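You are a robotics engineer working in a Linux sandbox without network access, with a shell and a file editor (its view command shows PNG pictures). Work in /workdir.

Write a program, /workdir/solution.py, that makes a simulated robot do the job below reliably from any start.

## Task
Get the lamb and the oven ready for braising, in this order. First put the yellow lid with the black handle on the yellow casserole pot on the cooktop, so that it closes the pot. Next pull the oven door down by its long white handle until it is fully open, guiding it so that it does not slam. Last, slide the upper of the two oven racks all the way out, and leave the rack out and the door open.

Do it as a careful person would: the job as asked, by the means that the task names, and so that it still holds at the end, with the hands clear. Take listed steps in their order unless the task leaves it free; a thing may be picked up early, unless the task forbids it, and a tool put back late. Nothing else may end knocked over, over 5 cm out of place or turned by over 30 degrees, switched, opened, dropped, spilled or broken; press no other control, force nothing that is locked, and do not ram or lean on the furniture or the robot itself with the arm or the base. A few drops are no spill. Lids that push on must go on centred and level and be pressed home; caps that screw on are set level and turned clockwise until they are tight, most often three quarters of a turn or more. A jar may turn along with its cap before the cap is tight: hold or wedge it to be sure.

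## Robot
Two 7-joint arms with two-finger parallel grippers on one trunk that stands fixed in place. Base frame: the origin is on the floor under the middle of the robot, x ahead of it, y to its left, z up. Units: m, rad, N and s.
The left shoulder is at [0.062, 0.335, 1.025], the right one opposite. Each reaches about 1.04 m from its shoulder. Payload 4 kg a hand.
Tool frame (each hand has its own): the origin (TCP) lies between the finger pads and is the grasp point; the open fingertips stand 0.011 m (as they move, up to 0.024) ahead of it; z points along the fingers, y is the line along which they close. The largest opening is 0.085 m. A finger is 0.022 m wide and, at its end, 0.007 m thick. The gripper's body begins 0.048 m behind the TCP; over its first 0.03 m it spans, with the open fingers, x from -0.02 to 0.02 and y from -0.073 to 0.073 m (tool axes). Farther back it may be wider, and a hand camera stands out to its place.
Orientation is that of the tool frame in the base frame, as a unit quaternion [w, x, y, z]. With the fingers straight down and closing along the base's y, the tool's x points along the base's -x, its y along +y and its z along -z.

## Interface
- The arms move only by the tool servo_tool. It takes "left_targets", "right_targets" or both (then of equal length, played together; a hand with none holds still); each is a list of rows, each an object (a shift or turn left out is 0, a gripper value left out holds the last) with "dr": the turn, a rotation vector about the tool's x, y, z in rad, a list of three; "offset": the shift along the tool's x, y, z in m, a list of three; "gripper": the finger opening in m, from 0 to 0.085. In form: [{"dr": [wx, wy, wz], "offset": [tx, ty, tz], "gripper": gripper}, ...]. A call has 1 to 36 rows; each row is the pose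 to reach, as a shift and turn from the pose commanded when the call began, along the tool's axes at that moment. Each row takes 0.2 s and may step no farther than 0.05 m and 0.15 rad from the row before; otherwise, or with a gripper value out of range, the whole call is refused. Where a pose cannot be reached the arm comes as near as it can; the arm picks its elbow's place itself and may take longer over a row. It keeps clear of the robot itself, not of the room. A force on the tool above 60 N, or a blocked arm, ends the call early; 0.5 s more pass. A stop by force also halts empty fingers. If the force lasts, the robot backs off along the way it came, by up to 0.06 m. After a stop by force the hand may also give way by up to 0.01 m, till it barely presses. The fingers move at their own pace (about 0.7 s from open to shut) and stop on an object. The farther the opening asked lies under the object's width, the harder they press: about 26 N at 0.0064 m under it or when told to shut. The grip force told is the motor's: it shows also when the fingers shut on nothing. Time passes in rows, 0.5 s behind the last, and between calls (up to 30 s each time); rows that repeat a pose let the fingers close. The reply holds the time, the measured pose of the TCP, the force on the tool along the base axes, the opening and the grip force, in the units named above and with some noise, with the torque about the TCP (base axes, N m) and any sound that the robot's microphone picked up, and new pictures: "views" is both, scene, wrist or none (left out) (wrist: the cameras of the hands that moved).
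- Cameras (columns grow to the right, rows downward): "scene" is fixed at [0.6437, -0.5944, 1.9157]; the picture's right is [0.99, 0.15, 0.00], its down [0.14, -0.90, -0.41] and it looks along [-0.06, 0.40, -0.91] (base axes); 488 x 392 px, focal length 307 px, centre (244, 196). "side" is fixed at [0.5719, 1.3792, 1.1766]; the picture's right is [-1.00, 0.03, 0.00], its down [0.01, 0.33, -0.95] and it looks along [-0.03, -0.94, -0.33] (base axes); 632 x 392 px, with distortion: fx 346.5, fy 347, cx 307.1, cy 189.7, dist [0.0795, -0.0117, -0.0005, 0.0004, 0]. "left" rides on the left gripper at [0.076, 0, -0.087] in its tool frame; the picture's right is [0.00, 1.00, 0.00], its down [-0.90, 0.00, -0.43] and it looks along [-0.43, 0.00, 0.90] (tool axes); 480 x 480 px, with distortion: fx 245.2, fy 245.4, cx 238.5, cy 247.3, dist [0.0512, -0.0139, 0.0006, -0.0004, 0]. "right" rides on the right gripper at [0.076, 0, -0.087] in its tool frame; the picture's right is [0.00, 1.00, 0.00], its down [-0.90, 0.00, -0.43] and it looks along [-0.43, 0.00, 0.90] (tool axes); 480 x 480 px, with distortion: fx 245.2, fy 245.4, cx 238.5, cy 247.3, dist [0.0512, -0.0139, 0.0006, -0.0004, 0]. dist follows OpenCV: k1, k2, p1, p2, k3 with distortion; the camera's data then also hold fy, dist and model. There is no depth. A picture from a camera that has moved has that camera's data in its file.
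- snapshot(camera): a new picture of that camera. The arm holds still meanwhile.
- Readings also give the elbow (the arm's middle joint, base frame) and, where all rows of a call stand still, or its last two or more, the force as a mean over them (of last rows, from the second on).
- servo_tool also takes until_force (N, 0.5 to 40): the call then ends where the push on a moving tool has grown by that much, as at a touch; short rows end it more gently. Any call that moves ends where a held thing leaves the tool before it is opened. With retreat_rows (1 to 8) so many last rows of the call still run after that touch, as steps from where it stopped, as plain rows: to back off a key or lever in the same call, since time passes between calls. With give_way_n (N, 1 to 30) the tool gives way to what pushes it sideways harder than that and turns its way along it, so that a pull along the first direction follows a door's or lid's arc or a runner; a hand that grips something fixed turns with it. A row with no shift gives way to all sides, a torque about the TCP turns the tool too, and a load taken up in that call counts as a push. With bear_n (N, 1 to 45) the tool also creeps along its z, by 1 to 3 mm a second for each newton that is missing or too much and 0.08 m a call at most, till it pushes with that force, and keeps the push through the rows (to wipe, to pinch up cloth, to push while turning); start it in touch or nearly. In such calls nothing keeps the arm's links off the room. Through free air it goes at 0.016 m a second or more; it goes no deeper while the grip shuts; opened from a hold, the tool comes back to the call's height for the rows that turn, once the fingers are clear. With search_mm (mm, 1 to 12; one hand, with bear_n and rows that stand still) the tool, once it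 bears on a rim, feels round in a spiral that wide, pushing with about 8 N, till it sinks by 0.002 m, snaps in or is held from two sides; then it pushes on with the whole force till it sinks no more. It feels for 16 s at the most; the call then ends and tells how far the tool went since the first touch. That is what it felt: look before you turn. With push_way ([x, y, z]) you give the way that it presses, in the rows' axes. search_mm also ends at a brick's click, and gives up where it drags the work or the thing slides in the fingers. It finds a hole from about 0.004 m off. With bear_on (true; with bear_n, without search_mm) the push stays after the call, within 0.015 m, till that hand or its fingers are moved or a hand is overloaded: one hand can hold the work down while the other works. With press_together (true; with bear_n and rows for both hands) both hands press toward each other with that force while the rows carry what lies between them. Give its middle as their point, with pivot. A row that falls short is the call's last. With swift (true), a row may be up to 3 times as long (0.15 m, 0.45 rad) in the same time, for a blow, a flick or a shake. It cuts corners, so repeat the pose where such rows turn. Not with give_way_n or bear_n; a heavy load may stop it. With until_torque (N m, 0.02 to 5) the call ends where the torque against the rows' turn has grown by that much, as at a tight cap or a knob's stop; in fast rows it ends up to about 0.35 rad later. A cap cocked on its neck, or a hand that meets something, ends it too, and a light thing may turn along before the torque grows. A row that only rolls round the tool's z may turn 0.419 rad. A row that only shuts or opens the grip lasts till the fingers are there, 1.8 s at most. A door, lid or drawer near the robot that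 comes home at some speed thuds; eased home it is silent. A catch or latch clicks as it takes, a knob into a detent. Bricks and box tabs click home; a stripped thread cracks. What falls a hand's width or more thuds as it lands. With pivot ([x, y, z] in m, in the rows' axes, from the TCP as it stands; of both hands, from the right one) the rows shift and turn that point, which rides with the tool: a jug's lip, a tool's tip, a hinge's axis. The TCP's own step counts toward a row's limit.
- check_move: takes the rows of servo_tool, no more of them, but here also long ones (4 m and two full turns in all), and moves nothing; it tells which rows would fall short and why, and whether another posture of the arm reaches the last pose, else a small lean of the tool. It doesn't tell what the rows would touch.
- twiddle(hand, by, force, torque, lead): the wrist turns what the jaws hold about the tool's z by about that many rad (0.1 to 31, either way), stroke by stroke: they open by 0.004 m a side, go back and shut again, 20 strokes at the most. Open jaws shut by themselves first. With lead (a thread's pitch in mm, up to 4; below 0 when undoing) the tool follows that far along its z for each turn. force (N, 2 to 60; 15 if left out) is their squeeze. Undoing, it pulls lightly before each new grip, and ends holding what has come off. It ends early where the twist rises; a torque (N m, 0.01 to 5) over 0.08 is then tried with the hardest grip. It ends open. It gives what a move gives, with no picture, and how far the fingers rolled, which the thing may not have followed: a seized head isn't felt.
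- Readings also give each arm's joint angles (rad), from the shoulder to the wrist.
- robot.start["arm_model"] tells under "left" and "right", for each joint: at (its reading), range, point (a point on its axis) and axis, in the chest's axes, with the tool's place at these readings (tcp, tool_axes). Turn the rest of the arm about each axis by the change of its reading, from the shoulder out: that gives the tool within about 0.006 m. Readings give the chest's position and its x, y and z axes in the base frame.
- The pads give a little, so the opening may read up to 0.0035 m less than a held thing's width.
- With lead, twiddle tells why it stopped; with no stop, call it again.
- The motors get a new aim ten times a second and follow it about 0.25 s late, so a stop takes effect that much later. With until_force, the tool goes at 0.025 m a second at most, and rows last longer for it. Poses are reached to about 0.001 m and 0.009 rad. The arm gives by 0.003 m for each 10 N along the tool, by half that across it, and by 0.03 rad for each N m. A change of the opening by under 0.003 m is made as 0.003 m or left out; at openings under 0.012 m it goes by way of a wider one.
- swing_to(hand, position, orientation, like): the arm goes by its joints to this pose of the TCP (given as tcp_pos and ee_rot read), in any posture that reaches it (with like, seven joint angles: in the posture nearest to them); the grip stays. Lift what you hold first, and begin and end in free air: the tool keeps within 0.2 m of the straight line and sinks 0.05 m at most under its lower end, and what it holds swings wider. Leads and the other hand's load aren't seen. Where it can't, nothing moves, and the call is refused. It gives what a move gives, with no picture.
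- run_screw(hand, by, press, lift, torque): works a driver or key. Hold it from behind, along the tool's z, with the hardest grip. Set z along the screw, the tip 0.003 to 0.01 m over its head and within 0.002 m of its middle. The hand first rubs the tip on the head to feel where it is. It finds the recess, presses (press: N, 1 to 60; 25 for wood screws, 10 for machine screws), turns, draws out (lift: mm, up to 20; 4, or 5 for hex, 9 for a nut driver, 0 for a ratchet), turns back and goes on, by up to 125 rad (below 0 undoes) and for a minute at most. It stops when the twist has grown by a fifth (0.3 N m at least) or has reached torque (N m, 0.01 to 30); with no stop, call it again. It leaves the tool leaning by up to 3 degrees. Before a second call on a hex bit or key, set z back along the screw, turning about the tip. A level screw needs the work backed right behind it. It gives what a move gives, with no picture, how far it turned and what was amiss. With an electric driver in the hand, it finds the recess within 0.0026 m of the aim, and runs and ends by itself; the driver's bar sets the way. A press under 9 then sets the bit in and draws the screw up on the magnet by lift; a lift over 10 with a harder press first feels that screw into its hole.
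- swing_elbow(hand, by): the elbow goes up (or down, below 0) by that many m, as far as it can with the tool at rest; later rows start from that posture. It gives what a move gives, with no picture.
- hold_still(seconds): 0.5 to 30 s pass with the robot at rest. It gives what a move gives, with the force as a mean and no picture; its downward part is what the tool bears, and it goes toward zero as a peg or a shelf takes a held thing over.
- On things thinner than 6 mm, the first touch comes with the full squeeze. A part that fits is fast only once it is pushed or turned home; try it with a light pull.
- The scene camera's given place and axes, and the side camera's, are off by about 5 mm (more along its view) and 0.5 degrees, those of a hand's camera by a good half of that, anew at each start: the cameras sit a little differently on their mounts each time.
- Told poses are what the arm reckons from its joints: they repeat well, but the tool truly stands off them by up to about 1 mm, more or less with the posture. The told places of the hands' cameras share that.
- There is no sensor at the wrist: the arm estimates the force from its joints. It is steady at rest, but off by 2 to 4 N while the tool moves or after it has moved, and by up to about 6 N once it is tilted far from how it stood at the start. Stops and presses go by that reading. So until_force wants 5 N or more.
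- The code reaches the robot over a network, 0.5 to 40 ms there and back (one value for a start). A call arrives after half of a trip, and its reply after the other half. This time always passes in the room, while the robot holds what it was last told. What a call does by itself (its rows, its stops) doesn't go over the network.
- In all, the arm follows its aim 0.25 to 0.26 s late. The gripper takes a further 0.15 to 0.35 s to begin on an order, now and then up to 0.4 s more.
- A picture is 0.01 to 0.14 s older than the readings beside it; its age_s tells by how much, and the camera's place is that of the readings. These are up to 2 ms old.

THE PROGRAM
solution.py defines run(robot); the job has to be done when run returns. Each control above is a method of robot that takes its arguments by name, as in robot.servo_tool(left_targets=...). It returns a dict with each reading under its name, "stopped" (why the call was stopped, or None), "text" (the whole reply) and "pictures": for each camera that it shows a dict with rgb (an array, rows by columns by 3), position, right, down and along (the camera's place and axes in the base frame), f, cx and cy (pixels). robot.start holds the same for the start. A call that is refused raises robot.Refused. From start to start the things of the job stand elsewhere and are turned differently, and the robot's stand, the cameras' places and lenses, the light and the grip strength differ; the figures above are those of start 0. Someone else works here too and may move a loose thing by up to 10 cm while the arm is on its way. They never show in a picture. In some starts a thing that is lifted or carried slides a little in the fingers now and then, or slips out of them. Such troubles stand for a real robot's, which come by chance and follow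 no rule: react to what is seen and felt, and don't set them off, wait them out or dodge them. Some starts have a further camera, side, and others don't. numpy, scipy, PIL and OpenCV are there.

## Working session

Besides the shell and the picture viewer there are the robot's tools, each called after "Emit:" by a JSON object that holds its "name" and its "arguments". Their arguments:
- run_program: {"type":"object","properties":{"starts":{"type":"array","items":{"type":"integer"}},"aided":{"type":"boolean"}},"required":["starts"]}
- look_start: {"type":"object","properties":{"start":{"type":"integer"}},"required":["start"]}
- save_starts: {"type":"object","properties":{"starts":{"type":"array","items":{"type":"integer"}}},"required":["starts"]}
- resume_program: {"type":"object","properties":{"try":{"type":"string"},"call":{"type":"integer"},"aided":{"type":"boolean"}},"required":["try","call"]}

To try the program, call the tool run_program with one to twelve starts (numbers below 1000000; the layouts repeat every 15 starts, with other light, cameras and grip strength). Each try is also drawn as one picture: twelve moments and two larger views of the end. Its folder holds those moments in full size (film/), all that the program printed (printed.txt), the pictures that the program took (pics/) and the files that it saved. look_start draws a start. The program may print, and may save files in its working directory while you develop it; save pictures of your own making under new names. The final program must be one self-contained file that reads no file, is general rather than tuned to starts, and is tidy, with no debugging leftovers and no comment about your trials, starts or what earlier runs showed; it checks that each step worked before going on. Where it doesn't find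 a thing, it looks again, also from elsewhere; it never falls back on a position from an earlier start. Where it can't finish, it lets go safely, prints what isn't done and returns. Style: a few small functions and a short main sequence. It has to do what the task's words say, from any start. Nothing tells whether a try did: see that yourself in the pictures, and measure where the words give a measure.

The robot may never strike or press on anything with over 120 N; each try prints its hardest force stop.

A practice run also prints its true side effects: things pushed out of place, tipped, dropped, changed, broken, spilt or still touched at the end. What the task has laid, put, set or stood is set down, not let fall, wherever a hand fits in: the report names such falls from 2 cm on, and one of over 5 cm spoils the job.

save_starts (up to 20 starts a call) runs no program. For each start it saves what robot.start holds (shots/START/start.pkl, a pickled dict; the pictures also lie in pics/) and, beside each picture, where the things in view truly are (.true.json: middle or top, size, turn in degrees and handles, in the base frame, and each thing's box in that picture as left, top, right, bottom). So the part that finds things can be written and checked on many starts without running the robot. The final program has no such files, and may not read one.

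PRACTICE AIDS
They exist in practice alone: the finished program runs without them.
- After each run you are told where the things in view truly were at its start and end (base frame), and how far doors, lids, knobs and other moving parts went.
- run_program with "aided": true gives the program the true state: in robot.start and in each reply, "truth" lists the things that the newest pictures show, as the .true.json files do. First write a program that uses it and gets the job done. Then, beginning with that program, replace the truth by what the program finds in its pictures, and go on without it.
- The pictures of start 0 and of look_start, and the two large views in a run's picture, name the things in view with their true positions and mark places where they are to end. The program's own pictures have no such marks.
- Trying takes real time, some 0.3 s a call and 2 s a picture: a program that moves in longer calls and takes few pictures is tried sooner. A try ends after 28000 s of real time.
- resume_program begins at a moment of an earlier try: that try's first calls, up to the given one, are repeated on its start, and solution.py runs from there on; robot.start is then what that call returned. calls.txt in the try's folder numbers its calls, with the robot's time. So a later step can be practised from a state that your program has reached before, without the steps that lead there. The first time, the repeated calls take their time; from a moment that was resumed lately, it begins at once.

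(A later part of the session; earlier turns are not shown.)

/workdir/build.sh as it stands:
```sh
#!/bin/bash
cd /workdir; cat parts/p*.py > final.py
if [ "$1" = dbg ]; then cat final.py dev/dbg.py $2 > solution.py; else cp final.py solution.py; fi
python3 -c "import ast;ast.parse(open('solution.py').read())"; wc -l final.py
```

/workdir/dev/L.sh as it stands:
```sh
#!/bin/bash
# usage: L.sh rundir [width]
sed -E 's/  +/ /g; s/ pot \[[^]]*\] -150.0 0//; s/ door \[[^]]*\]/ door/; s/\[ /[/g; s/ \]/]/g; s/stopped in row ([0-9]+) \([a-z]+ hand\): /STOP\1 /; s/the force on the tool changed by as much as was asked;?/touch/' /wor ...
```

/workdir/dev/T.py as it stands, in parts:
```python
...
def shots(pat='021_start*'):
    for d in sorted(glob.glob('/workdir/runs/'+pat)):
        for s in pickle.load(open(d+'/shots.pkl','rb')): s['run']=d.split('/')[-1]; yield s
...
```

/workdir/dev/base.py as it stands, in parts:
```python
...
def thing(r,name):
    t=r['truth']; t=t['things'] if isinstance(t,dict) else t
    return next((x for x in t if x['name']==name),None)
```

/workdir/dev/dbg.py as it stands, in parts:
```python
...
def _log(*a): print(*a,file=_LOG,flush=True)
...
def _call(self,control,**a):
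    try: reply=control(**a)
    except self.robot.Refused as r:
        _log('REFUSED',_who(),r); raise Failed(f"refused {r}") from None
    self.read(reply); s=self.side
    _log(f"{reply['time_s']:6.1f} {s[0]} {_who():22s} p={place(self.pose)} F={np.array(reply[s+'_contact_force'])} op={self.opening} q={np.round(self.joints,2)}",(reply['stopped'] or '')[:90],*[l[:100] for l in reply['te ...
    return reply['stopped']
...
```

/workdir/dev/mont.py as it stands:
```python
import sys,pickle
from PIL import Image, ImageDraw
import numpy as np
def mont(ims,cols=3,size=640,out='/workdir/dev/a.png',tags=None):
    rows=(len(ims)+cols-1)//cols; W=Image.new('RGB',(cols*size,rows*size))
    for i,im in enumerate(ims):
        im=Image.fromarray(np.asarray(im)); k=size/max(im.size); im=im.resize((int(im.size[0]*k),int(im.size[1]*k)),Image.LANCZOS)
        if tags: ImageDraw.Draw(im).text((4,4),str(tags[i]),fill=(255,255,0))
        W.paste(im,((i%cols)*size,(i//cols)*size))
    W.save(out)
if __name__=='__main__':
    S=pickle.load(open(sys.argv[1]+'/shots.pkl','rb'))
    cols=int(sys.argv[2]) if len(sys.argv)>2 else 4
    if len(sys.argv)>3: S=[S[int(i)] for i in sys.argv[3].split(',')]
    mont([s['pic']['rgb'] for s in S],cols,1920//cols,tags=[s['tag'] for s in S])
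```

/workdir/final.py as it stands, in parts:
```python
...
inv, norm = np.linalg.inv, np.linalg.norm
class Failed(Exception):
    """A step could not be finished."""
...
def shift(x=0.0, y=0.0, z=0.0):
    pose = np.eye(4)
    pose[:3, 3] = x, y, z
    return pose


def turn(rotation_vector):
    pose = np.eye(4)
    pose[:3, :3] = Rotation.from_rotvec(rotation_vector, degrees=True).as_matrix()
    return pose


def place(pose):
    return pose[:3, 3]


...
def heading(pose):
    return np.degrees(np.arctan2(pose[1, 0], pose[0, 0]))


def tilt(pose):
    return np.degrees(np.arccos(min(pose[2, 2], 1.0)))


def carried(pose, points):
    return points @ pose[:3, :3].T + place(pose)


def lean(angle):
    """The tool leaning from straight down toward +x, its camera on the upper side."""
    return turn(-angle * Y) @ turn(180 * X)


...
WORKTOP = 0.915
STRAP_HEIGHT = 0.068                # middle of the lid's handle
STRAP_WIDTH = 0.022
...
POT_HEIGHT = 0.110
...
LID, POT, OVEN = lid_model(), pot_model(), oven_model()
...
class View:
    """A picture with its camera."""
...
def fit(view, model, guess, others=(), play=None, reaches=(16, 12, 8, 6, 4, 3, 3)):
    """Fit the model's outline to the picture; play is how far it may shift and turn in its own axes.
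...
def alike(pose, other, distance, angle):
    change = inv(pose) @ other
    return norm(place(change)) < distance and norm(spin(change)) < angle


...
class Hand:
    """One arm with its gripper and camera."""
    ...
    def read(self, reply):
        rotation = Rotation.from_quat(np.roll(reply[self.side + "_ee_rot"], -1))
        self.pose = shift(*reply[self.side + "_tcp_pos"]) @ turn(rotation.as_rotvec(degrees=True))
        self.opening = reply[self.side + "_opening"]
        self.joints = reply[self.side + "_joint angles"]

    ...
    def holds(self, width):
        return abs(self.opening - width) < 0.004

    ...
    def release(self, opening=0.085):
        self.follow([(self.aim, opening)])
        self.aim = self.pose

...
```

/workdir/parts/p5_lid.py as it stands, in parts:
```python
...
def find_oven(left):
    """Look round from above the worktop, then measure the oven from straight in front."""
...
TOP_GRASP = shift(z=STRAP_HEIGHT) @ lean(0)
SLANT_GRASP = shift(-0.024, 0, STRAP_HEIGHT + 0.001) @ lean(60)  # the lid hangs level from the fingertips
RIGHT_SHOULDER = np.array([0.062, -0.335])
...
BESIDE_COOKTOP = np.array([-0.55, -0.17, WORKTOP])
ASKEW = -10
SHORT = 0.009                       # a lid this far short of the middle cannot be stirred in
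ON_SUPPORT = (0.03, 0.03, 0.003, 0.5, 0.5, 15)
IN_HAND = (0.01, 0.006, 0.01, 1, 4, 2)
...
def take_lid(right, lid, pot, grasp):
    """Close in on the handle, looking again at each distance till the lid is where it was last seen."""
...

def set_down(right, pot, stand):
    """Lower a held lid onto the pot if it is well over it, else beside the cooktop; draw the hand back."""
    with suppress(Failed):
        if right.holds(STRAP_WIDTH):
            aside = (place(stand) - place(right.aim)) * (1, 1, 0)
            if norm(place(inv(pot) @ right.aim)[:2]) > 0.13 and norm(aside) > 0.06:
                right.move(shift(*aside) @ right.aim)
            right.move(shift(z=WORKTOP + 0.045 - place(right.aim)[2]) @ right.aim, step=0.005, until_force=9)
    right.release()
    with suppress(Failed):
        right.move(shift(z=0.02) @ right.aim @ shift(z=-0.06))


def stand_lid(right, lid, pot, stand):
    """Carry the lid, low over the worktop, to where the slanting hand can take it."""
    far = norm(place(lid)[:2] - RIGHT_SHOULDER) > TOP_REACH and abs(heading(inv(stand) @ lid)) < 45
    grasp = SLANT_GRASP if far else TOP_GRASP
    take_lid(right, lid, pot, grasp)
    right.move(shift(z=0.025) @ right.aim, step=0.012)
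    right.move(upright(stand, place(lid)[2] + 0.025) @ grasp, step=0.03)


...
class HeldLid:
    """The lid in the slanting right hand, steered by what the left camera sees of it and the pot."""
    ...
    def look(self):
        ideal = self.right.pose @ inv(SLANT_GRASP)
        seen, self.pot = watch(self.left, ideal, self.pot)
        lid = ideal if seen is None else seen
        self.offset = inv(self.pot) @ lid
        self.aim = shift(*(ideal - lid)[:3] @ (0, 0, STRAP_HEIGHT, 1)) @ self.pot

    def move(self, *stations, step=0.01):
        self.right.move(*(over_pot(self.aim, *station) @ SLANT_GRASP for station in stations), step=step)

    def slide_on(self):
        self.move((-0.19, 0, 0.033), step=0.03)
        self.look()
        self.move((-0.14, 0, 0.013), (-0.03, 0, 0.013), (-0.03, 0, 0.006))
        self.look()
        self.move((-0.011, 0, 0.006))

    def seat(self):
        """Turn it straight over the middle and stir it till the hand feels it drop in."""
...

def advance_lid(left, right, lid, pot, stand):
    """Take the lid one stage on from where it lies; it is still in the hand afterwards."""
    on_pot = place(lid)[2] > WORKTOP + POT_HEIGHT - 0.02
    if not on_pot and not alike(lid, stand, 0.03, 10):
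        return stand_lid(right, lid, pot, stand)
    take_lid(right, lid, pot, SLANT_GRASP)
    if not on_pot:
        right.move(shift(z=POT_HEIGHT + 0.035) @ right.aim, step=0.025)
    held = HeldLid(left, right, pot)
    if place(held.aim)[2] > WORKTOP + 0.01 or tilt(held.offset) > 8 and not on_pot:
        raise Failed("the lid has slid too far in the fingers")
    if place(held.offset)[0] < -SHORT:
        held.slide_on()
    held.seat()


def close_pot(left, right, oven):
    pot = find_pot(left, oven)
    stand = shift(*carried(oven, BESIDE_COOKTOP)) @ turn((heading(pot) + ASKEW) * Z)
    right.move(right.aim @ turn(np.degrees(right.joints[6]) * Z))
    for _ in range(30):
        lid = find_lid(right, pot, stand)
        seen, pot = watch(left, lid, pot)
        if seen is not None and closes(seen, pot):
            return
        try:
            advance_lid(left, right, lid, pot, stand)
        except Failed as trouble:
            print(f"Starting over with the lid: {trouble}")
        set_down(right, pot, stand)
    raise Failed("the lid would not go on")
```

```bash
cd /workdir; grep -E "LOOK|STOP|stopped|HELD| r (slide_on|stand_lid|seat)" runs/032_start13/log.txt | sed -E 's/  +/ /g; s/ q=\[[^]]*\]//; s/ door \[.*//; s/stopped in row ([0-9]+) \([a-z]+ hand\): /STOP\1 /' | awk '/LOOK/{k=$0; sub(/.* lid \[/,"",k); if(k==p) next; p=k} {print}' | cut -c1-150 | sed -n '38,140p'
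```

```text
 LOOK 49 right find_lid lid [0.589, -0.418, 0.952] -162.0 0 pot [0.958, -0.344, 0.97] -150.0 0
 LOOK 53 left advance_lid lid [0.588, -0.422, 1.084] -162.0 5 pot [0.958, -0.344, 0.97] -150.0 0
 HELD off [-355.2 132.8 25.6] [ 0.4 4.4 -12.8] aim-pot [-2.5 -3.4 5.4] aimz 10.4
 207.5 r set_down p=[ 0.5688 -0.4284 1.0077] F=[ -0.1 -1.4 -10.7] op=0.0219 STOP27 the force on the tool changed by as much as was asked; the
 LOOK 54 right find_lid lid [0.59, -0.421, 0.952] -162.0 0 pot [0.958, -0.344, 0.97] -150.0 0
 224.3 r advance_lid p=[ 0.5688 -0.4297 1.0873] F=[-1. -1.2 1.4] op=0.0 STOP5 the held thing left the tool; the commanded pose is now the
 LOOK 58 right find_lid lid [0.587, -0.418, 0.952] -161.0 0 pot [0.958, -0.344, 0.97] -150.0 0
 240.1 r advance_lid p=[ 0.5674 -0.4275 1.1307] F=[-0.6 -1.1 1.1] op=0.0 STOP6 the held thing left the tool; the commanded pose is now the
 LOOK 62 right find_lid lid [0.576, -0.427, 0.952] -155.0 0 pot [0.958, -0.344, 0.97] -150.0 0
 256.6 r advance_lid p=[ 0.5562 -0.4395 1.1293] F=[ 0.4 -0.2 -0.8] op=0.0 STOP6 the held thing left the tool; the commanded pose is now the
 LOOK 66 right find_lid lid [0.577, -0.43, 0.952] -154.0 0 pot [0.958, -0.344, 0.97] -150.0 0
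 LOOK 70 left advance_lid lid [0.576, -0.432, 1.086] -154.0 2 pot [0.958, -0.344, 0.97] -150.0 0
 HELD off [-370.5 123.6 28.3] [ 0.1 2.1 -4.4] aim-pot [-3. -3.4 -0.5] aimz 5.0
 275.0 r slide_on p=[ 0.7722 -0.4551 1.1319] F=[ 0.8 -0.8 1.5] op=0.0 STOP8 the held thing left the tool; the commanded pose is now the
 LOOK 71 right find_lid lid [0.758, -0.459, 0.96] -154.0 3 pot [1.015, -0.325, 0.97] -146.0 0
 291.9 r stand_lid p=[ 0.7434 -0.4678 1.0049] F=[ 3.3 -1.2 -12. ] op=0.0231 
 293.6 r stand_lid p=[ 0.5752 -0.4215 1.0194] F=[ 1.1 -1.5 -11. ] op=0.0228 
 294.6 r set_down p=[ 0.5755 -0.4212 1.0183] F=[ 1. -1. -12.6] op=0.0228 STOP2 the force on the tool changed by as much as was asked; the 
 LOOK 78 right find_lid lid [0.58, -0.42, 0.952] -162.0 0 pot [1.015, -0.325, 0.97] -146.0 0
 LOOK 82 left advance_lid lid [0.574, -0.425, 1.074] -161.0 10 pot [1.015, -0.325, 0.97] -146.0 0
 HELD off [-412.7 173.1 28.6] [ 0.2 0.1 -16.2] aim-pot [0. 0. 0.] aimz 5.6
 313.6 r slide_on p=[ 0.776 -0.4436 1.1331] F=[ 0.9 -0.4 1.9] op=0.0 STOP8 the held thing left the tool; the commanded pose is now the
 LOOK 83 right find_lid lid [0.75, -0.44, 0.959] -155.0 3 pot [1.015, -0.325, 0.97] -146.0 0
 327.0 r stand_lid p=[ 0.7272 -0.4516 1.0168] F=[ 0.5 0.8 -13.5] op=0.0219 
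 328.7 r stand_lid p=[ 0.5748 -0.4216 1.0167] F=[ 2.3 -0.9 -13.3] op=0.0219 
 330.0 r set_down p=[ 0.5761 -0.421 1.0085] F=[ 0.6 -2. -10.9] op=0.0219 STOP4 the force on the tool changed by as much as was asked; the 
 LOOK 88 right find_lid lid [0.6, -0.413, 0.952] -162.0 0 pot [1.015, -0.325, 0.97] -146.0 0
 LOOK 92 left advance_lid lid [0.6, -0.415, 1.087] -162.0 2 pot [1.015, -0.325, 0.97] -146.0 0
 HELD off [-387.5 173.1 28.2] [ -0.3 2. -17. ] aim-pot [-2.7 -2.2 0.8] aimz 6.6
 349.0 r slide_on p=[ 0.8183 -0.451 1.1341] F=[1.8 0.1 1.6] op=0.0 STOP9 the held thing left the tool; the commanded pose is now the
 LOOK 93 right find_lid lid [0.789, -0.465, 0.959] -142.0 3 pot [1.017, -0.324, 0.97] -146.0 0
 362.5 r stand_lid p=[ 0.7716 -0.4832 1.0035] F=[ -1.5 -0.9 -17.1] op=0.0219 
 365.4 r stand_lid p=[ 0.5762 -0.4204 1.0097] F=[ 0. -1.1 -13.7] op=0.0219 
 366.6 r set_down p=[ 0.5759 -0.4211 1.0051] F=[ 0.9 -1.5 -11.5] op=0.0219 STOP3 the force on the tool changed by as much as was asked; the 
 LOOK 98 right find_lid lid [0.601, -0.413, 0.952] -162.0 0 pot [1.017, -0.324, 0.97] -146.0 0
 LOOK 102 left advance_lid lid [0.599, -0.417, 1.078] -162.0 6 pot [1.017, -0.324, 0.97] -146.0 0
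 HELD off [-392. 176. 21.] [ 0.7 5.5 -17.6] aim-pot [-2. -3.5 6.2] aimz 10.7
 389.3 r set_down p=[ 0.5814 -0.4241 1.0074] F=[ 1.8 -0.9 -9.2] op=0.0219 STOP27 the force on the tool changed by as much as was asked; the
 LOOK 103 right find_lid lid [0.602, -0.417, 0.952] -162.0 0 pot [1.017, -0.324, 0.97] -146.0 0
 LOOK 107 left advance_lid lid [0.6, -0.419, 1.081] -162.0 5 pot [1.017, -0.324, 0.97] -146.0 0
 HELD off [-396.4 166.1 21. ] [ 0.4 5.1 -16.3] aim-pot [-1.5 -2.8 7.4] aimz 13.1
 406.8 r set_down p=[ 0.5814 -0.4248 1.1267] F=[ -0.6 -1.5 -14.9] op=0.0219 STOP1 the force on the tool changed by as much as was asked; the 
 LOOK 108 right find_lid lid [0.592, -0.421, 0.952] -161.0 0 pot [1.017, -0.324, 0.97] -146.0 0
 LOOK 112 left advance_lid lid [0.592, -0.423, 1.093] -161.0 1 pot [1.017, -0.324, 0.97] -146.0 0
 HELD off [-399.4 170.4 34.4] [ -0.5 -0.5 -16.2] aim-pot [-2.3 -2.8 -6.1] aimz -1.0
 424.6 r slide_on p=[ 0.8415 -0.4506 1.1201] F=[ -2.5 -2.1 -12.8] op=0.0219 
 LOOK 113 left slide_on lid [0.856, -0.442, 1.067] -153.0 5 pot [1.094, -0.295, 0.97] -134.0 0
 HELD off [-273.1 69.5 6. ] [ 1.1 4.6 -19.4] aim-pot [ 0.6 3.3 14.7] aimz 20.2
 427.5 r slide_on p=[ 0.9286 -0.42 1.1687] F=[-1.5 -0.4 4.5] op=0.0 STOP10 the held thing left the tool; the commanded pose is now th
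 LOOK 114 right find_lid lid [0.927, -0.43, 0.997] -142.0 21 pot [1.147, -0.237, 0.97] -127.0 0
 479.3 r stand_lid p=[ 0.9098 -0.4482 1.0323] F=[ -0.9 -2.9 -10.8] op=0.0219 
 481.3 r stand_lid p=[ 0.7215 -0.4319 1.0595] F=[ 0.6 -1. -0.3] op=0.0 STOP7 the held thing left the tool; the commanded pose is now the
 LOOK 136 right find_lid lid [0.766, -0.42, 0.959] -150.0 3 pot [1.147, -0.237, 0.97] -127.0 0
 496.2 r stand_lid p=[ 0.7473 -0.433 1.0162] F=[ 0.4 0.6 -15.3] op=0.0219 
 497.9 r stand_lid p=[ 0.5753 -0.4216 1.0158] F=[ 0.8 -0.4 -13.3] op=0.0219 
 499.2 r set_down p=[ 0.5758 -0.4206 1.0058] F=[ 0. -1.9 -10.1] op=0.0219 STOP4 the force on the tool changed by as much as was asked; the 
 LOOK 140 right find_lid lid [0.598, -0.413, 0.952] -162.0 0 pot [1.147, -0.237, 0.97] -127.0 0
 516.4 r advance_lid p=[ 0.5773 -0.4227 1.0813] F=[ 0.6 -1.4 -0.9] op=0.0 STOP5 the held thing left the tool; the commanded pose is now the
 LOOK 144 right find_lid lid [0.597, -0.413, 0.952] -161.0 0 pot [1.147, -0.237, 0.97] -127.0 0
 LOOK 148 left advance_lid lid [0.594, -0.417, 1.082] -160.0 6 pot [1.147, -0.237, 0.97] -127.0 0
 HELD off [-464.5 352. 22.4] [ 1.2 5.2 -35.2] aim-pot [-1.7 -3.8 7.3] aimz 13.2
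 540.4 r set_down p=[ 0.5769 -0.4242 1.0063] F=[ -0.1 -0.8 -10.4] op=0.0219 STOP27 the force on the tool changed by as much as was asked; the
```

View /workdir/runs/032_start13/film.png

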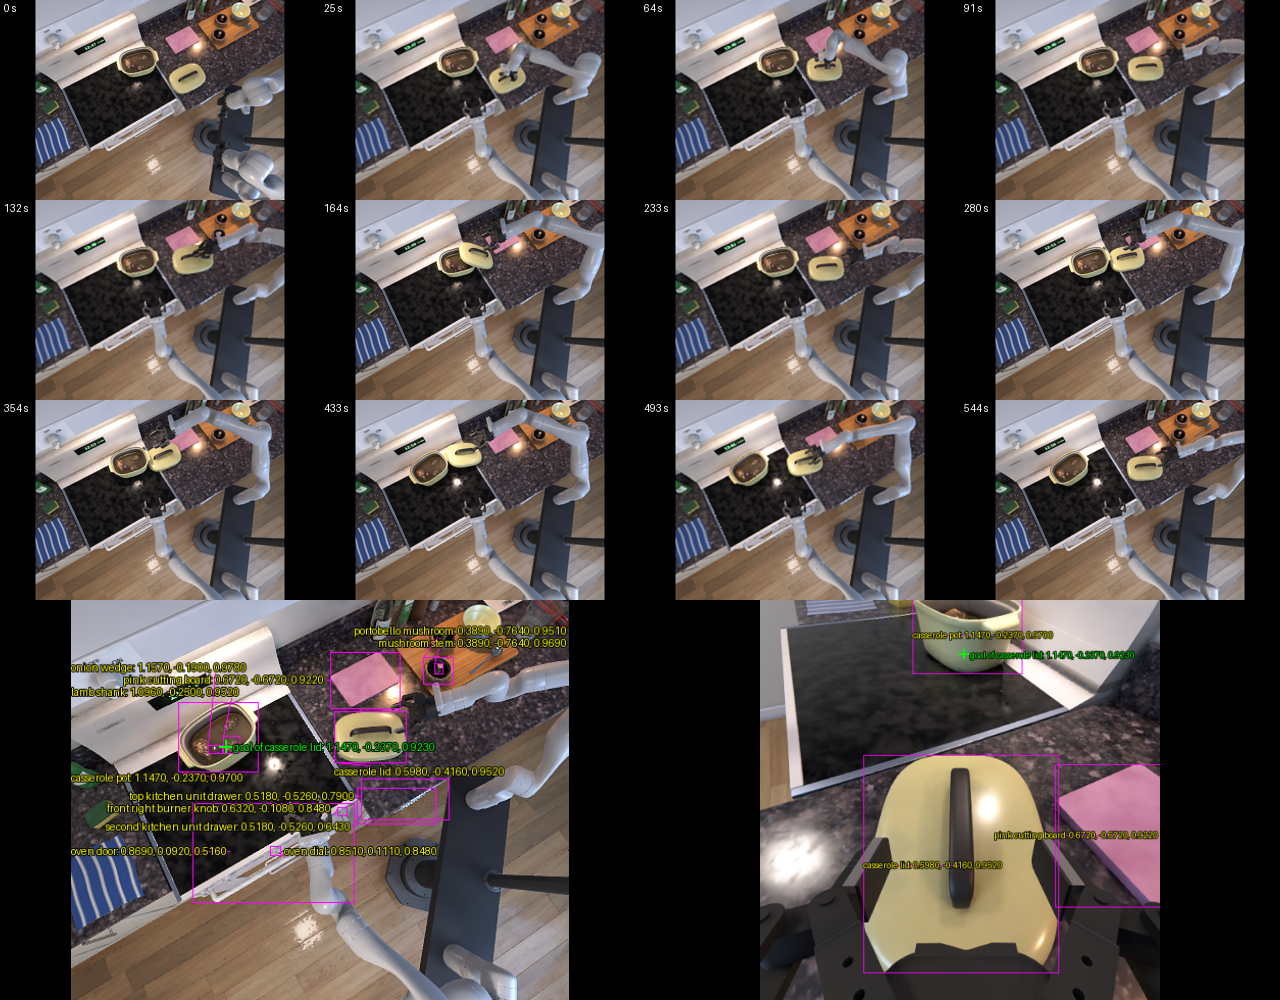

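```bash
cd /workdir; cp -r parts parts_032 && python3 - <<'E'
p='parts/p5_lid.py'; s=open(p).read()
s=s.replace("SLANT_GRASP = shift(-0.024, 0, STRAP_HEIGHT + 0.001) @ lean(60)","SLANT_GRASP = shift(-0.021, 0, STRAP_HEIGHT - 0.003) @ lean(60)")
s=s.replace("ASKEW = -10\n","ASKEW = -10\nCLEARANCE = 0.06                    # over the rim, even for a lid that droops in the fingers\n")
a=s.index("def set_down("); b=s.index("def stand_lid(")
s=s[:a]+'''def set_down(right, pot, stand):
    """Lower a held lid onto the pot if it is well over it, else beside the cooktop; draw the hand back."""
    with suppress(Failed):
        if right.holds(STRAP_WIDTH):
            x, y, z = place(right.aim)
            resting = WORKTOP + STRAP_HEIGHT
            if norm(place(inv(pot) @ right.aim)[:2]) < 0.13:
                resting += POT_HEIGHT
            elif norm(place(stand)[:2] - (x, y)) > 0.06:
                right.move(shift(*place(stand)[:2] - (x, y)) @ right.aim, step=0.03)
            if z > resting + 0.03:
                right.move(shift(z=resting + 0.025 - z) @ right.aim, step=0.02)
            right.move(shift(z=-0.05) @ right.aim, step=0.005, until_force=13)
    right.release()
    with suppress(Failed):
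        right.move(shift(z=0.02) @ right.aim @ shift(z=-0.06))


'''+s[b:]
s=s.replace('''    def slide_on(self):
        self.move((-0.19, 0, 0.033), step=0.03)
        self.look()
''','''    def slide_on(self, height):
        """From that height over the near rim, lay it on the rim and slide it nearly to the middle."""
        self.move((-0.19, 0, height), step=0.03)
        self.look()
''')
a=s.index("def advance_lid("); b=s.index("def close_pot(")
s=s[:a]+'''def advance_lid(left, right, lid, pot, stand):
    """Take the lid one stage on from where it lies; it is still in the hand afterwards."""
    along, _, height = carried(inv(pot) @ lid, 0.142 * X)
    on_pot = along > -0.12 and height > POT_HEIGHT / 2
    if not on_pot and not alike(lid, stand, 0.03, 10):
        return stand_lid(right, lid, pot, stand)
    take_lid(right, lid, pot, SLANT_GRASP)
    if not on_pot:
        right.move(shift(z=POT_HEIGHT + CLEARANCE) @ right.aim, step=0.025)
    held = HeldLid(left, right, pot)
    if not on_pot and (place(held.aim)[2] > WORKTOP + 0.01 or tilt(held.offset) > 8):
        raise Failed("the lid has slid too far in the fingers")
    if place(held.offset)[0] < -SHORT:
        held.slide_on(0.033 if on_pot else CLEARANCE)
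    held.seat()


'''+s[b:]
s=s.replace("for _ in range(30):\n        lid = find_lid","for _ in range(80):\n        lid = find_lid")
open(p,'w').write(s)
p='dev/dbg.py'; s=open(p).read()
s=s.replace("op={self.opening} q=","op={self.opening} q=").replace("""(reply['stopped'] or '')[:90],""","""'g%.0f'%reply[s+'_grasp_force'],(reply['stopped'] or '')[:90],""")
open(p,'w').write(s)
E
cat > dev/x3.py <<'E'

# ---- experiment: let the lid go at set places to see what a fall does
_DROPS=[(-0.285,0.06),(-0.26,0.06),(-0.235,0.06),(-0.21,0.06),(-0.19,0.06),(-0.165,0.035),(-0.14,0.013),(-0.10,0.013),(-0.04,0.013)]
_so=HeldLid.slide_on
def _so2(self,height):
    if not _DROPS: return _so(self,height)
    a,h=_DROPS.pop(0)
    if a<=-0.19: self.move((a,0.13*(-0.19-a)/0.16,h),step=0.03)
    else:
        self.move((-0.19,0,height),step=0.03); self.look()
        if a>-0.14: self.move((-0.14,0,0.013))
        self.move((a,0,h))
    _log('DROP',a,h); self.right.release(); raise Failed('dropped on purpose')
HeldLid.slide_on=_so2
def run(robot):
    left, right = Hand(robot, "left"), Hand(robot, "right")
    try: close_pot(left,right,find_oven(left))
    except Failed as e: print(e)
E
./build.sh dbg dev/x3.py
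```

```text
749 final.py
```

Emit:
{"name": "run_program", "arguments": {"starts": [5], "aided": true}}

```text
start 5: the program ran to its end; ended at 232 s after 185 calls; force stops 0; side effects: casserole lid was dropped, not set down; casserole lid was let fall 9 cm into its place; picture: runs/033_start5/film.png
truly, at the start (base frame, m): casserole lid middle [0.454, -0.287, 0.952], turned 55.0 degrees; casserole pot middle [0.922, -0.38, 0.97], turned -150.0 degrees; oven door middle [0.834, 0.057, 0.516], turned to -0.0 degrees (shut 0.0, open 88.0); front right burner knob middle [0.597, -0.144, 0.848], turned to 0.0 degrees (shut 0.0, open 190.0)
truly, at the end (base frame, m): casserole lid middle [0.792, -0.463, 1.023], turned 12.0 degrees; casserole pot middle [0.93, -0.377, 0.97], turned -150.0 degrees; oven door middle [0.834, 0.057, 0.516], turned to -0.0 degrees (shut 0.0, open 88.0); back right burner knob middle [0.667, -0.073, 0.848], turned to 0.0 degrees (shut 0.0, open 190.0); front right burner knob middle [0.597, -0.144, 0.848], turned to 0.0 degrees (shut 0.0, open 190.0); oven dial middle [0.816, 0.075, 0.848], turned to 0.0 degrees (shut 0.0, open 240.0); lamb shank middle [0.88, -0.367, 0.952], turned -144.0 degrees; mushroom gills middle [0.347, -0.768, 0.958], turned -115.0 degrees; mushroom gills middle [0.366, -0.773, 0.958], turned -115.0 degrees; mushroom gills middle [0.335, -0.773, 0.958], turned -115.0 degrees; mushroom gills middle [0.382, -0.783, 0.958], turned -115.0 degrees; mushroom stem middle [0.354, -0.799, 0.969], turned -115.0 degrees; mushroom gills middle [0.325, -0.793, 0.958], turned -115.0 degrees; mushroom gills middle [0.385, -0.796, 0.958], turned -115.0 degrees; portobello mushroom middle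 [0.354, -0.799, 0.951], turned -115.0 degrees; mushroom gills middle [0.323, -0.808, 0.958], turned -115.0 degrees
truly, parts that move: oven door turns from 0 (shut) to 88 (open) degrees: -0 at the start, -0 to -0 on the way, -0 at the end; front right burner knob turns from 0 (shut) to 190 (open) degrees: 0 at the start, 0 to 0 on the way, 0 at the end; oven dial turns from 0 (shut) to 240 (open) degrees: 0 at the start, 0 to 0 on the way, 0 at the end; back right burner knob turns from 0 (shut) to 190 (open) degrees: 0 at the start, 0 to 0 on the way, 0 at the end; back left burner knob turns from 0 (shut) to 190 (open) degrees: 0 at the start, 0 to 0 on the way, 0 at the end; top kitchen unit drawer slides from 0 (shut) to 635 (open) mm: 0 at the start, 0 to 0 on the way, 0 at the end; second kitchen unit drawer slides from 0 (shut) to 635 (open) mm: 0 at the start, 0 to 0 on the way, 0 at the end
Starting over with the lid: dropped on purpose
Starting over with the lid: dropped on purpose
Starting over with the lid: dropped on purpose
Starting over with the lid: dropped on purpose
Starting over with the lid: dropped on purpose
Starting over with the lid: dropped on purpose
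Starting over with the lid: dropped on purpose
the lid was not found
```

```bash
cd /workdir; cat > dev/B.sh <<'E'
#!/bin/bash
# brief log: changes of truth, stops, held
grep -E "LOOK|stopped|HELD|DROP|REFUSED|reach| r (slide_on|stand_lid|seat|set_down.*op=0.02)" /workdir/runs/$1/log.txt | sed -E 's/  +/ /g; s/ q=\[[^]]*\]//; s/ door \[.*//; s/stopped in row ([0-9]+) \([a-z]+ hand\): /STOP\1 /; s/the force on the tool changed by as much as was asked.*/touch/; s/; the commanded.*//' | awk '/LOOK/{k=$0; sub(/.* lid \[/,"",k); if(k==p) next; p=k} {print}' | cut -c1-${2:-140}
E
chmod +x dev/B.sh; dev/B.sh 033_start5; dev/L.sh 033_start5 | tail -22
```

```text
 LOOK 0 left find_oven lid [0.454, -0.287, 0.952] 55.0 0 pot [0.922, -0.38, 0.97] -150.0 0
 28.8 r stand_lid p=[ 0.4503 -0.2898 1.0087] F=[ 1.4 -0.2 -15.7] op=0.0216 g30 
 30.8 r stand_lid p=[ 0.5484 -0.4468 1.0057] F=[ -0.1 -0.6 -16.8] op=0.0216 g30 
 33.0 r set_down p=[ 0.5481 -0.4466 0.9835] F=[ 0.4 -0.4 -13.6] op=0.0216 g30 STOP8 touch
 LOOK 7 right find_lid lid [0.552, -0.445, 0.952] 18.0 0 pot [0.922, -0.38, 0.97] -150.0 0
 LOOK 11 left advance_lid lid [0.553, -0.445, 1.119] 18.0 1 pot [0.922, -0.38, 0.97] -150.0 0
 HELD off [-352.8 126.8 61.6] [ -0.3 0.2 -11. ] aim-pot [ 1.8 -3.2 -6.4] aimz -4.5
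DROP -0.285 0.06
 LOOK 12 right find_lid lid [0.614, -0.448, 0.952] 46.0 0 pot [0.928, -0.378, 0.97] -150.0 0
 64.4 r stand_lid p=[ 0.6119 -0.4496 1.0076] F=[ 0.5 0.3 -14. ] op=0.0216 g30 
 66.7 r stand_lid p=[ 0.5484 -0.4465 1.0085] F=[ 2.6 0.5 -15.4] op=0.0216 g29 
 69.0 r set_down p=[ 0.5487 -0.4464 0.9837] F=[ 0.9 -0.9 -12.7] op=0.0216 g30 STOP9 touch
 LOOK 16 right find_lid lid [0.551, -0.446, 0.952] 18.0 0 pot [0.928, -0.378, 0.97] -150.0 0
 LOOK 20 left advance_lid lid [0.553, -0.445, 1.119] 18.0 3 pot [0.928, -0.378, 0.97] -150.0 0
 HELD off [-354. 134.1 62.1] [ -0.5 -1.8 -12.2] aim-pot [ 2.8 -2.7 -5.6] aimz -3.6
DROP -0.26 0.06
 LOOK 21 right find_lid lid [0.671, -0.466, 1.003] 21.0 24 pot [0.93, -0.377, 0.97] -150.0 0
 103.5 r stand_lid p=[ 0.6408 -0.4777 1.0425] F=[ 3.6 0.9 -15.4] op=0.022 g30 
 104.9 r stand_lid p=[ 0.5282 -0.453 1.0561] F=[ 1.7 1.1 -14.8] op=0.022 g30 
 106.8 r set_down p=[ 0.5287 -0.4536 1.0075] F=[ 2.3 0.5 -15.4] op=0.022 g30 
 109.2 r set_down p=[ 0.528 -0.4532 0.9816] F=[ 4.3 0.5 -9.5] op=0.022 g30 STOP9 touch
 LOOK 25 right find_lid lid [0.549, -0.447, 0.952] 18.0 0 pot [0.93, -0.377, 0.97] -150.0 0
 LOOK 29 left advance_lid lid [0.549, -0.447, 1.122] 18.0 1 pot [0.93, -0.377, 0.97] -150.0 0
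 HELD off [-363.2 129.3 64.4] [ -0.5 -0.3 -11.9] aim-pot [ 2.9 -2.4 -6.6] aimz -4.4
DROP -0.235 0.06
 LOOK 30 right find_lid lid [0.694, -0.466, 1.007] 19.0 26 pot [0.93, -0.377, 0.97] -150.0 0
 HELD off [-234.1 36.9 -50.3] [ -2.3 -25.8 -10.2] aim-pot [ 4.2 -0.9 -4.2] aimz -1.9
DROP -0.21 0.06
 LOOK 35 right find_lid lid [0.715, -0.451, 1.01] 25.0 27 pot [0.93, -0.377, 0.97] -150.0 0
 HELD off [-208.3 37.1 -46.5] [ -6.1 -26.4 -6.1] aim-pot [9.4 1.9 2.4] aimz 4.4
DROP -0.19 0.06
 LOOK 42 right find_lid lid [0.764, -0.477, 1.017] 16.0 31 pot [0.93, -0.377, 0.97] -150.0 0
 HELD off [-176.5 0.1 -39.5] [ 6.1 -29.8 -11.7] aim-pot [ 4.5 0.3 -2.4] aimz -0.7
 LOOK 50 left _so2 lid [0.767, -0.473, 1.087] 20.0 1 pot [0.93, -0.377, 0.97] -150.0 0
 HELD off [-189.4 -2.5 26.8] [-1.2 0. -9.4] aim-pot [ 3.5 -0.2 -1.7] aimz -0.2
DROP -0.165 0.035
 LOOK 51 right find_lid lid [0.783, -0.47, 1.02] 17.0 33 pot [0.93, -0.377, 0.97] -150.0 0
 HELD off [-154.9 -2.8 -35. ] [ 7.4 -31.5 -10.2] aim-pot [17.4 3.5 5.7] aimz 7.5
 LOOK 59 left _so2 lid [0.775, -0.472, 1.089] 20.0 20 pot [0.93, -0.377, 0.97] -150.0 0
 HELD off [-175. -6.1 31.3] [ 0.6 1. -9.8] aim-pot [0. 0. 0.] aimz 1.8
DROP -0.14 0.013
 LOOK 60 right find_lid lid [0.792, -0.463, 1.023] 12.0 34 pot [0.93, -0.377, 0.97] -150.0 0
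 LOOK 61 scene find_lid lid [0.792, -0.463, 1.023] 12.0 34 door -0.0
 lid [0.3882 -0.811 0.9743] 120.2 1.0 [0.42 0.4 0.39 0.35 0.22 0.22 0.13] 0.7
 221.3 r find_lid p=[0.5488 -0.4464 1.2157] F=[2.1 0.9 0.5] op=0.0853 q=[0.14 0.37 0.83 0.98 -0.48 1.72 0.83] g0 
 LOOK 62 right find_lid lid [0.792, -0.463, 1.023] 12.0 34 door -0.0
 lid [0.8054 -0.4509 0.9884] 10.4 24.9 [0.7 0.61 0.43 0.43 0.4 0.3 0.] 0.7
 LOOK 63 scene find_lid lid [0.792, -0.463, 1.023] 12.0 34 door -0.0
 lid [0.9381 -0.395 1.0353] 24.5 2.8 [0.4 0.36 0.26 0.25 0.22 0.21 0.13] 0.7
 224.7 r find_lid p=[0.4514 -0.6342 1.2163] F=[1.5 -0.8 -0.2] op=0.0853 q=[-0.37 0.44 0.88 0.89 -0.63 1.88 1.29] g0 
 LOOK 64 right find_lid lid [0.792, -0.463, 1.023] 12.0 34 door -0.0
 lid [0.5199 -0.7673 0.9179] 134.2 1.6 [0.15 0.12 0.1 0.09 0.06 0.05 0.] 0.7
 LOOK 65 scene find_lid lid [0.792, -0.463, 1.023] 12.0 34 door -0.0
 lid [0.3706 -0.8574 0.9209] 130.3 3.1 [0.47 0.44 0.39 0.32 0.25 0.23 0.13] 0.7
 228.5 r find_lid p=[0.4085 -0.3348 1.2154] F=[2.1 -1. -0.8] op=0.0853 q=[0.43 -0.1 0.47 1.44 -0.04 1.55 0.35] g0 
 LOOK 66 right find_lid lid [0.792, -0.463, 1.023] 12.0 34 door -0.0
 lid [0.4286 -0.0688 0.9315] -1.4 3.5 [0.13 0.12 0.09 0.08 0.08 0.05 0.] 0.7
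 LOOK 67 scene find_lid lid [0.792, -0.463, 1.023] 12.0 34 door -0.0
 lid [0.3701 -0.8592 0.9206] 129.8 3.8 [0.44 0.39 0.38 0.36 0.28 0.22 0.13] 0.7
 231.6 r find_lid p=[0.359 -0.5066 1.2161] F=[0.7 0.3 0.5] op=0.0853 q=[0.28 -0.07 0.95 1.39 -0.16 1.65 0.96] g0 
 LOOK 68 right find_lid lid [0.792, -0.463, 1.023] 12.0 34 door -0.0
 lid [0.4814 -0.6802 1.0286] 135.2 2.8 [0.23 0.13 0.13 0.12 0.09 0.08 0.] 0.7
 LOOK 69 scene find_lid lid [0.792, -0.463, 1.023] 12.0 34 door -0.0
 lid [0.3713 -0.8576 0.921] 130.3 4.0 [0.45 0.42 0.38 0.36 0.27 0.24 0.16] 0.7
```

```bash
cd /workdir; cat dev/T.py; cat dev/c2.py | head -40; dev/L.sh 033_start5 130 | grep -A1 -E "LOOK (2[1-4]|3[0-9]|4[0-9]|5[0-9]|60|62) right" | grep -v '^--' | sed -E 's/ door -0.0//; s/ pot \[.*//' | paste - - | cut -c1-170
```

```text
import sys,pickle,glob,time,json; sys.path.insert(0,'/workdir/dev')
for f in ('p1_geometry','p2_models','p3_vision'): exec(open(f'/workdir/parts/{f}.py').read())
from base import thing
from mont import mont
np.set_printoptions(precision=1,suppress=True,linewidth=200)
def tpose(t): return shift(t['centre'][0],t['centre'][1],t['centre'][2]-t['size'][2]/2)@turn(((t['yaw']+90)%180-90)*Z)
def opose(d):
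    a=-np.array(d['axis']); return shift(d['pivot'][0],d['pivot'][1])@turn(np.degrees(np.arctan2(a[1],a[0]))*Z)
def shots(pat='021_start*'):
    for d in sorted(glob.glob('/workdir/runs/'+pat)):
        for s in pickle.load(open(d+'/shots.pkl','rb')): s['run']=d.split('/')[-1]; yield s
def err(T0,T):
    if T is None: return np.full(6,999.)
    E=inv(T0)@T
    if E[0,0]<0: E=E@turn(180*Z)
    return np.r_[place(E)*1000,spin(E)]
def draw(view,items,scale=2):
    im=cv2.resize(view.picture['rgb'],None,fx=scale,fy=scale,interpolation=cv2.INTER_CUBIC)
    for k,(m,T) in enumerate(items):
        pts,nr,tg,w=edges(view,m,T,items[:k]+items[k+1:],3); px=view.pixels(carried(T,pts)); ms=abs(np.sum(px*nr,1)-tg)
        for p,ww,e in zip(px,w,ms):
            cv2.circle(im,tuple(np.rint((p+0.5)*scale-0.5).astype(int).tolist()),2,(0,0,255) if np.isnan(ww) else (0,200,0) if ww>0.3 and e<1.3 else (255,0,0),-1)
    return im
exec(open('/workdir/dev/T.py').read())
import re
R=[]
for d in sorted(sum((glob.glob('/workdir/runs/'+p) for p in sys.argv[1:]),[])):
    log=open(d+'/log.txt').read().split('\n'); last=None; pin=None
    for l in log:
        m=re.search(r'LOOK \d+ right (\w+)\S*  ?lid \[([^\]]*)\] (\S+) (\S+)',l)
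        if m:
            c=np.array(m[2].split(','),float); yaw=np.radians((float(m[3])+90)%180-90); u=np.array([np.cos(yaw),np.sin(yaw),0])
            if m[1]=='take_lid': last=(c,u)
            if m[1]=='bring_to_pot' and pin is not None:
                a=(c-p)@u*1000; z=(c-p)[2]*1000
                R.append((pin[0],pin[1],a-pin[0],z+pin[1]+31,float(m[4]),pin[2],d[-11:])); pin=None
        m=re.match(r'\s*([\d.]+) r (\w+)\S*\s+p=\[([^\]]*)\] F=\[([^\]]*)\] op=([\d.]+)',l)
        if m:
            p=np.array(m[3].split(),float)
            if m[2]=='take_lid' and float(m[5])<0.03: pin=((last[0]-p)@last[1]*1000,(p[2]-0.983)*1000,float(m[5]))
for r in sorted(R): print('ahead %.1f dz %.1f -> moved fwd %.1f z %.1f tilt %.0f op %.4f %s'%r)
 LOOK 21 right find_lid lid [0.671, -0.466, 1.003] 21.0 24	 lid [0.6819 -0.4609 0.9679] 21.0 23.4 [0.91 0.89 0.85 0.84 0.81 0.16 0.] 0.7
 LOOK 23 right take_lid lid [0.671, -0.466, 1.003] 21.0 24	 lid [0.6839 -0.4612 0.9686] 20.6 23.5 [1. 0.51 0.41 0.35 0.22] 0.45
 LOOK 24 right take_lid lid [0.671, -0.466, 1.003] 21.0 24	 lid [0.6833 -0.4609 0.9689] 20.6 23.7 [0.86 0.51 0.39 0.34 0.17] 0.45
 LOOK 30 right find_lid lid [0.694, -0.466, 1.007] 19.0 26	 lid [0.7058 -0.4607 0.9729] 19.7 26.2 [0.94 0.87 0.87 0.87 0.84 0.74 0.] 0.7
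 LOOK 32 right take_lid lid [0.694, -0.466, 1.007] 19.0 26	 lid [0.7083 -0.4606 0.973] 19.0 26.2 [1. 0.44 0.41 0.13 0.06] 0.45
 LOOK 33 right take_lid lid [0.694, -0.466, 1.007] 19.0 26	 lid [0.7079 -0.4604 0.9733] 19.1 26.3 [0.87 0.5 0.38 0.11 0.08] 0.45
 LOOK 35 right find_lid lid [0.715, -0.451, 1.01] 25.0 27	 lid [0.921 -0.3764 1.0101] 28.1 4.0 [0.37 0.3 0.27 0.25 0.23 0.21 0.17] 0.7
 LOOK 37 right find_lid lid [0.715, -0.451, 1.01] 25.0 27	 lid [0.7339 -0.4447 0.9799] -156.1 20.2 [0.92 0.92 0.9 0.74 0.67 0.31 0.] 0.7
 LOOK 39 right take_lid lid [0.715, -0.451, 1.01] 25.0 27	 lid [0.7308 -0.4465 0.9785] 24.2 20.3 [0.79 0.47 0.44 0.18 0.04] 0.45
 LOOK 40 right take_lid lid [0.715, -0.451, 1.01] 25.0 27	 lid [0.728 -0.4474 0.9794] 24.3 20.4 [0.67 0.56 0.31 0.16 0.16] 0.45
 LOOK 42 right find_lid lid [0.764, -0.477, 1.017] 16.0 31	 lid [0.9296 -0.3736 1.006] 27.9 5.1 [0.47 0.3 0.29 0.29 0.22 0.19 0.13] 0.7
 LOOK 44 right find_lid lid [0.764, -0.477, 1.017] 16.0 31	 lid [0.7758 -0.4656 0.985] 15.8 29.6 [0.98 0.97 0.61 0.53 0.52 0.47 0.] 0.7
 LOOK 46 right take_lid lid [0.764, -0.477, 1.017] 16.0 31	 lid [0.7818 -0.4654 0.9856] 15.7 29.7 [0.94 0.31 0.16 0.12 0.08] 0.45
 LOOK 47 right take_lid lid [0.764, -0.477, 1.017] 16.0 31	 lid [0.7812 -0.4656 0.9855] 15.7 29.9 [0.94 0.33 0.29 0.13 0.09] 0.45
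 LOOK 48 right take_lid lid [0.764, -0.477, 1.017] 16.0 31	 lid [0.7786 -0.4659 0.9846] 15.5 30.4 [0.95 0.43 0.19 0.11 0.08] 0.45
 LOOK 51 right find_lid lid [0.783, -0.47, 1.02] 17.0 33	 lid [0.9379 -0.3729 0.9993] 29.6 4.3 [0.51 0.44 0.42 0.26 0.24 0.24 0.19] 0.7
 LOOK 53 right find_lid lid [0.783, -0.47, 1.02] 17.0 33	 lid [0.7976 -0.4572 0.9893] -164.1 28.2 [0.86 0.79 0.43 0.35 0.35 0.32 0.] 0.7
 LOOK 55 right take_lid lid [0.783, -0.47, 1.02] 17.0 33	 lid [0.8103 -0.4539 0.9954] 17.9 28.3 [0.89 0.31 0.29 0.24 0.07] 0.45
 LOOK 56 right take_lid lid [0.783, -0.47, 1.02] 17.0 33	 lid [0.8089 -0.4543 0.995] 18.0 28.3 [0.87 0.41 0.28 0.25 0.09] 0.45
 LOOK 57 right take_lid lid [0.783, -0.47, 1.02] 17.0 33	 lid [0.8064 -0.4552 0.9954] 17.9 28.3 [0.76 0.24 0.19 0.09 0.08] 0.45
 LOOK 60 right find_lid lid [0.792, -0.463, 1.023] 12.0 34	 lid [0.9281 -0.3915 1.014] 37.4 6.6 [0.32 0.26 0.26 0.2 0.17 0.17 0.17] 0.7
 LOOK 62 right find_lid lid [0.792, -0.463, 1.023] 12.0 34	 lid [0.8054 -0.4509 0.9884] 10.4 24.9 [0.7 0.61 0.43 0.43 0.4 0.3 0.] 0.7
```

```bash
cd /workdir; cat > dev/c3.py <<'E'
exec(open('/workdir/dev/T.py').read())
def leaning(pot):
    return [pot @ shift(along, across, 0.066) @ turn(-10 * Z) @ turn(-28 * Y) for along in (-0.25, -0.21, -0.17, -0.135) for across in (0, 0.04)]
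lid=None
for i,s in enumerate(shots('033_start5')):
    if s['cam']!='right': continue
    t=thing(s['truth'],'casserole lid') if False else next(t for t in s['truth'] if t['name']=='casserole lid')
    if t.get('tilt',0)<15: continue
    pot=shift(0.93,-0.377,0.917)@turn(30*Z)
    p=dict(s['pic']); p['position']=p['position']+s['err']*np.array(p['along']); v=View(p,True)
    t0=time.time()
    if s['tag']=='find_lid':
        R=sorted((fit(v,LID,g,[(POT,pot)]) for g in leaning(pot)),key=lambda r:-r[1]); sh=[r[1] for r in R]
        if R[0][1]>0.7: lid=R[0][0]
        L=R[0][0]
    else:
        L,sh=fit(v,LID,lid,[(POT,pot)]); lid=L
    print(i,s['tag'],'err',(carried(L,0.037*Z)-t['centre'])*1000,'tilt %.1f/%s yaw %.1f/%s'%(tilt(L),t['tilt'],heading(L),t['yaw']),np.round(100*np.array(sh)),'%.2fs'%(time.time()-t0), 'camerr %.1f'%(1000*s['err']))
E
python3 dev/c3.py
```

```text
21 find_lid err [-4.1 -0.9 -1.6] tilt 24.4/24 yaw 21.3/21.0 [94. 94. 45. 32. 31. 28.  4.  1.] 0.37s camerr -0.5
23 take_lid err [-1.7 -0.9 -1.2] tilt 24.3/24 yaw 20.6/21.0 100.0 0.04s camerr -0.5
24 take_lid err [-1.8 -0.4 -0.8] tilt 24.4/24 yaw 20.7/21.0 86.0 0.05s camerr -0.5
30 find_lid err [-4.  -0.8 -1.2] tilt 26.6/26 yaw 19.8/19.0 [93. 93. 90. 90. 61. 52. 39. 37.] 0.39s camerr -0.5
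32 take_lid err [-1.2 -0.4 -1.1] tilt 26.4/26 yaw 19.1/19.0 100.0 0.05s camerr -0.5
33 take_lid err [-1.6 -0.1 -0.7] tilt 26.5/26 yaw 19.1/19.0 86.0 0.05s camerr -0.5
35 find_lid err [70.1 25.3  2.7] tilt 26.0/27 yaw 19.1/25.0 [5. 3. 1. 1. 1. 0. 0. 0.] 0.39s camerr -0.5
37 find_lid err [-3.7 -1.3 -1.6] tilt 27.8/27 yaw 25.5/25.0 [94. 94. 91. 91. 91. 71. 68.  2.] 0.50s camerr -0.5
39 take_lid err [-1.  -0.5 -0.9] tilt 27.4/27 yaw 25.0/25.0 100.0 0.04s camerr -0.5
40 take_lid err [-1.4 -0.5 -0.5] tilt 27.6/27 yaw 25.0/25.0 84.0 0.05s camerr -0.5
42 find_lid err [36.1 47.3  0.4] tilt 24.9/31 yaw 14.0/16.0 [12. 11.  7.  6.  1.  0.  0.  0.] 0.36s camerr -0.5
44 find_lid err [-3.3  0.1  0.1] tilt 30.3/31 yaw 16.0/16.0 [98. 98. 98. 61. 26. 18. 17.  1.] 0.35s camerr -0.5
46 take_lid err [-0.4 -0.5 -1.8] tilt 31.1/31 yaw 15.4/16.0 100.0 0.04s camerr -0.5
47 take_lid err [-0.5 -0.5 -1.6] tilt 31.1/31 yaw 15.5/16.0 100.0 0.04s camerr -0.5
48 take_lid err [-1.  -0.2 -1.5] tilt 31.1/31 yaw 15.4/16.0 95.0 0.05s camerr -0.5
51 find_lid err [ 6.9  8.7 -9.5] tilt 28.2/33 yaw 15.9/17.0 [13. 13.  1.  1.  0.  0.  0.  0.] 0.34s camerr -0.5
53 find_lid err [-2.7  0.2  1.6] tilt 32.5/33 yaw 17.4/17.0 [96. 96. 64. 63. 41. 26. 21. 14.] 0.38s camerr -0.5
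55 take_lid err [-0.9 -0.4 -1.3] tilt 33.3/33 yaw 16.8/17.0 100.0 0.05s camerr -0.5
56 take_lid err [-0.8 -0.1 -1.6] tilt 33.4/33 yaw 16.8/17.0 100.0 0.05s camerr -0.5
57 take_lid err [-0.6  0.1 -0.6] tilt 33.1/33 yaw 16.8/17.0 85.0 0.05s camerr -0.5
60 find_lid err [  6.7  -4.5 -12.5] tilt 29.4/34 yaw 18.3/12.0 [21. 17.  1.  1.  0.  0.  0.  0.] 0.37s camerr -0.5
62 find_lid err [-3.5 -0.5 -0. ] tilt 33.4/34 yaw 12.4/12.0 [95. 95. 65. 65. 35. 28. 14. 10.] 0.37s camerr -0.5
64 find_lid err [-2.6 10.5 -7.8] tilt 27.2/34 yaw 13.8/12.0 [17. 17. 16.  4.  4.  3.  2.  1.] 0.43s camerr -0.5
66 find_lid err [-4.1  5.6 -1. ] tilt 30.2/34 yaw 20.7/12.0 [32. 31. 30. 29. 12. 12. 11. 11.] 0.37s camerr -0.5
68 find_lid err [-104.5   -6.6   -0.3] tilt 27.5/34 yaw 19.1/12.0 [4. 4. 3. 3. 2. 0. 0. 0.] 0.38s camerr -0.5
```

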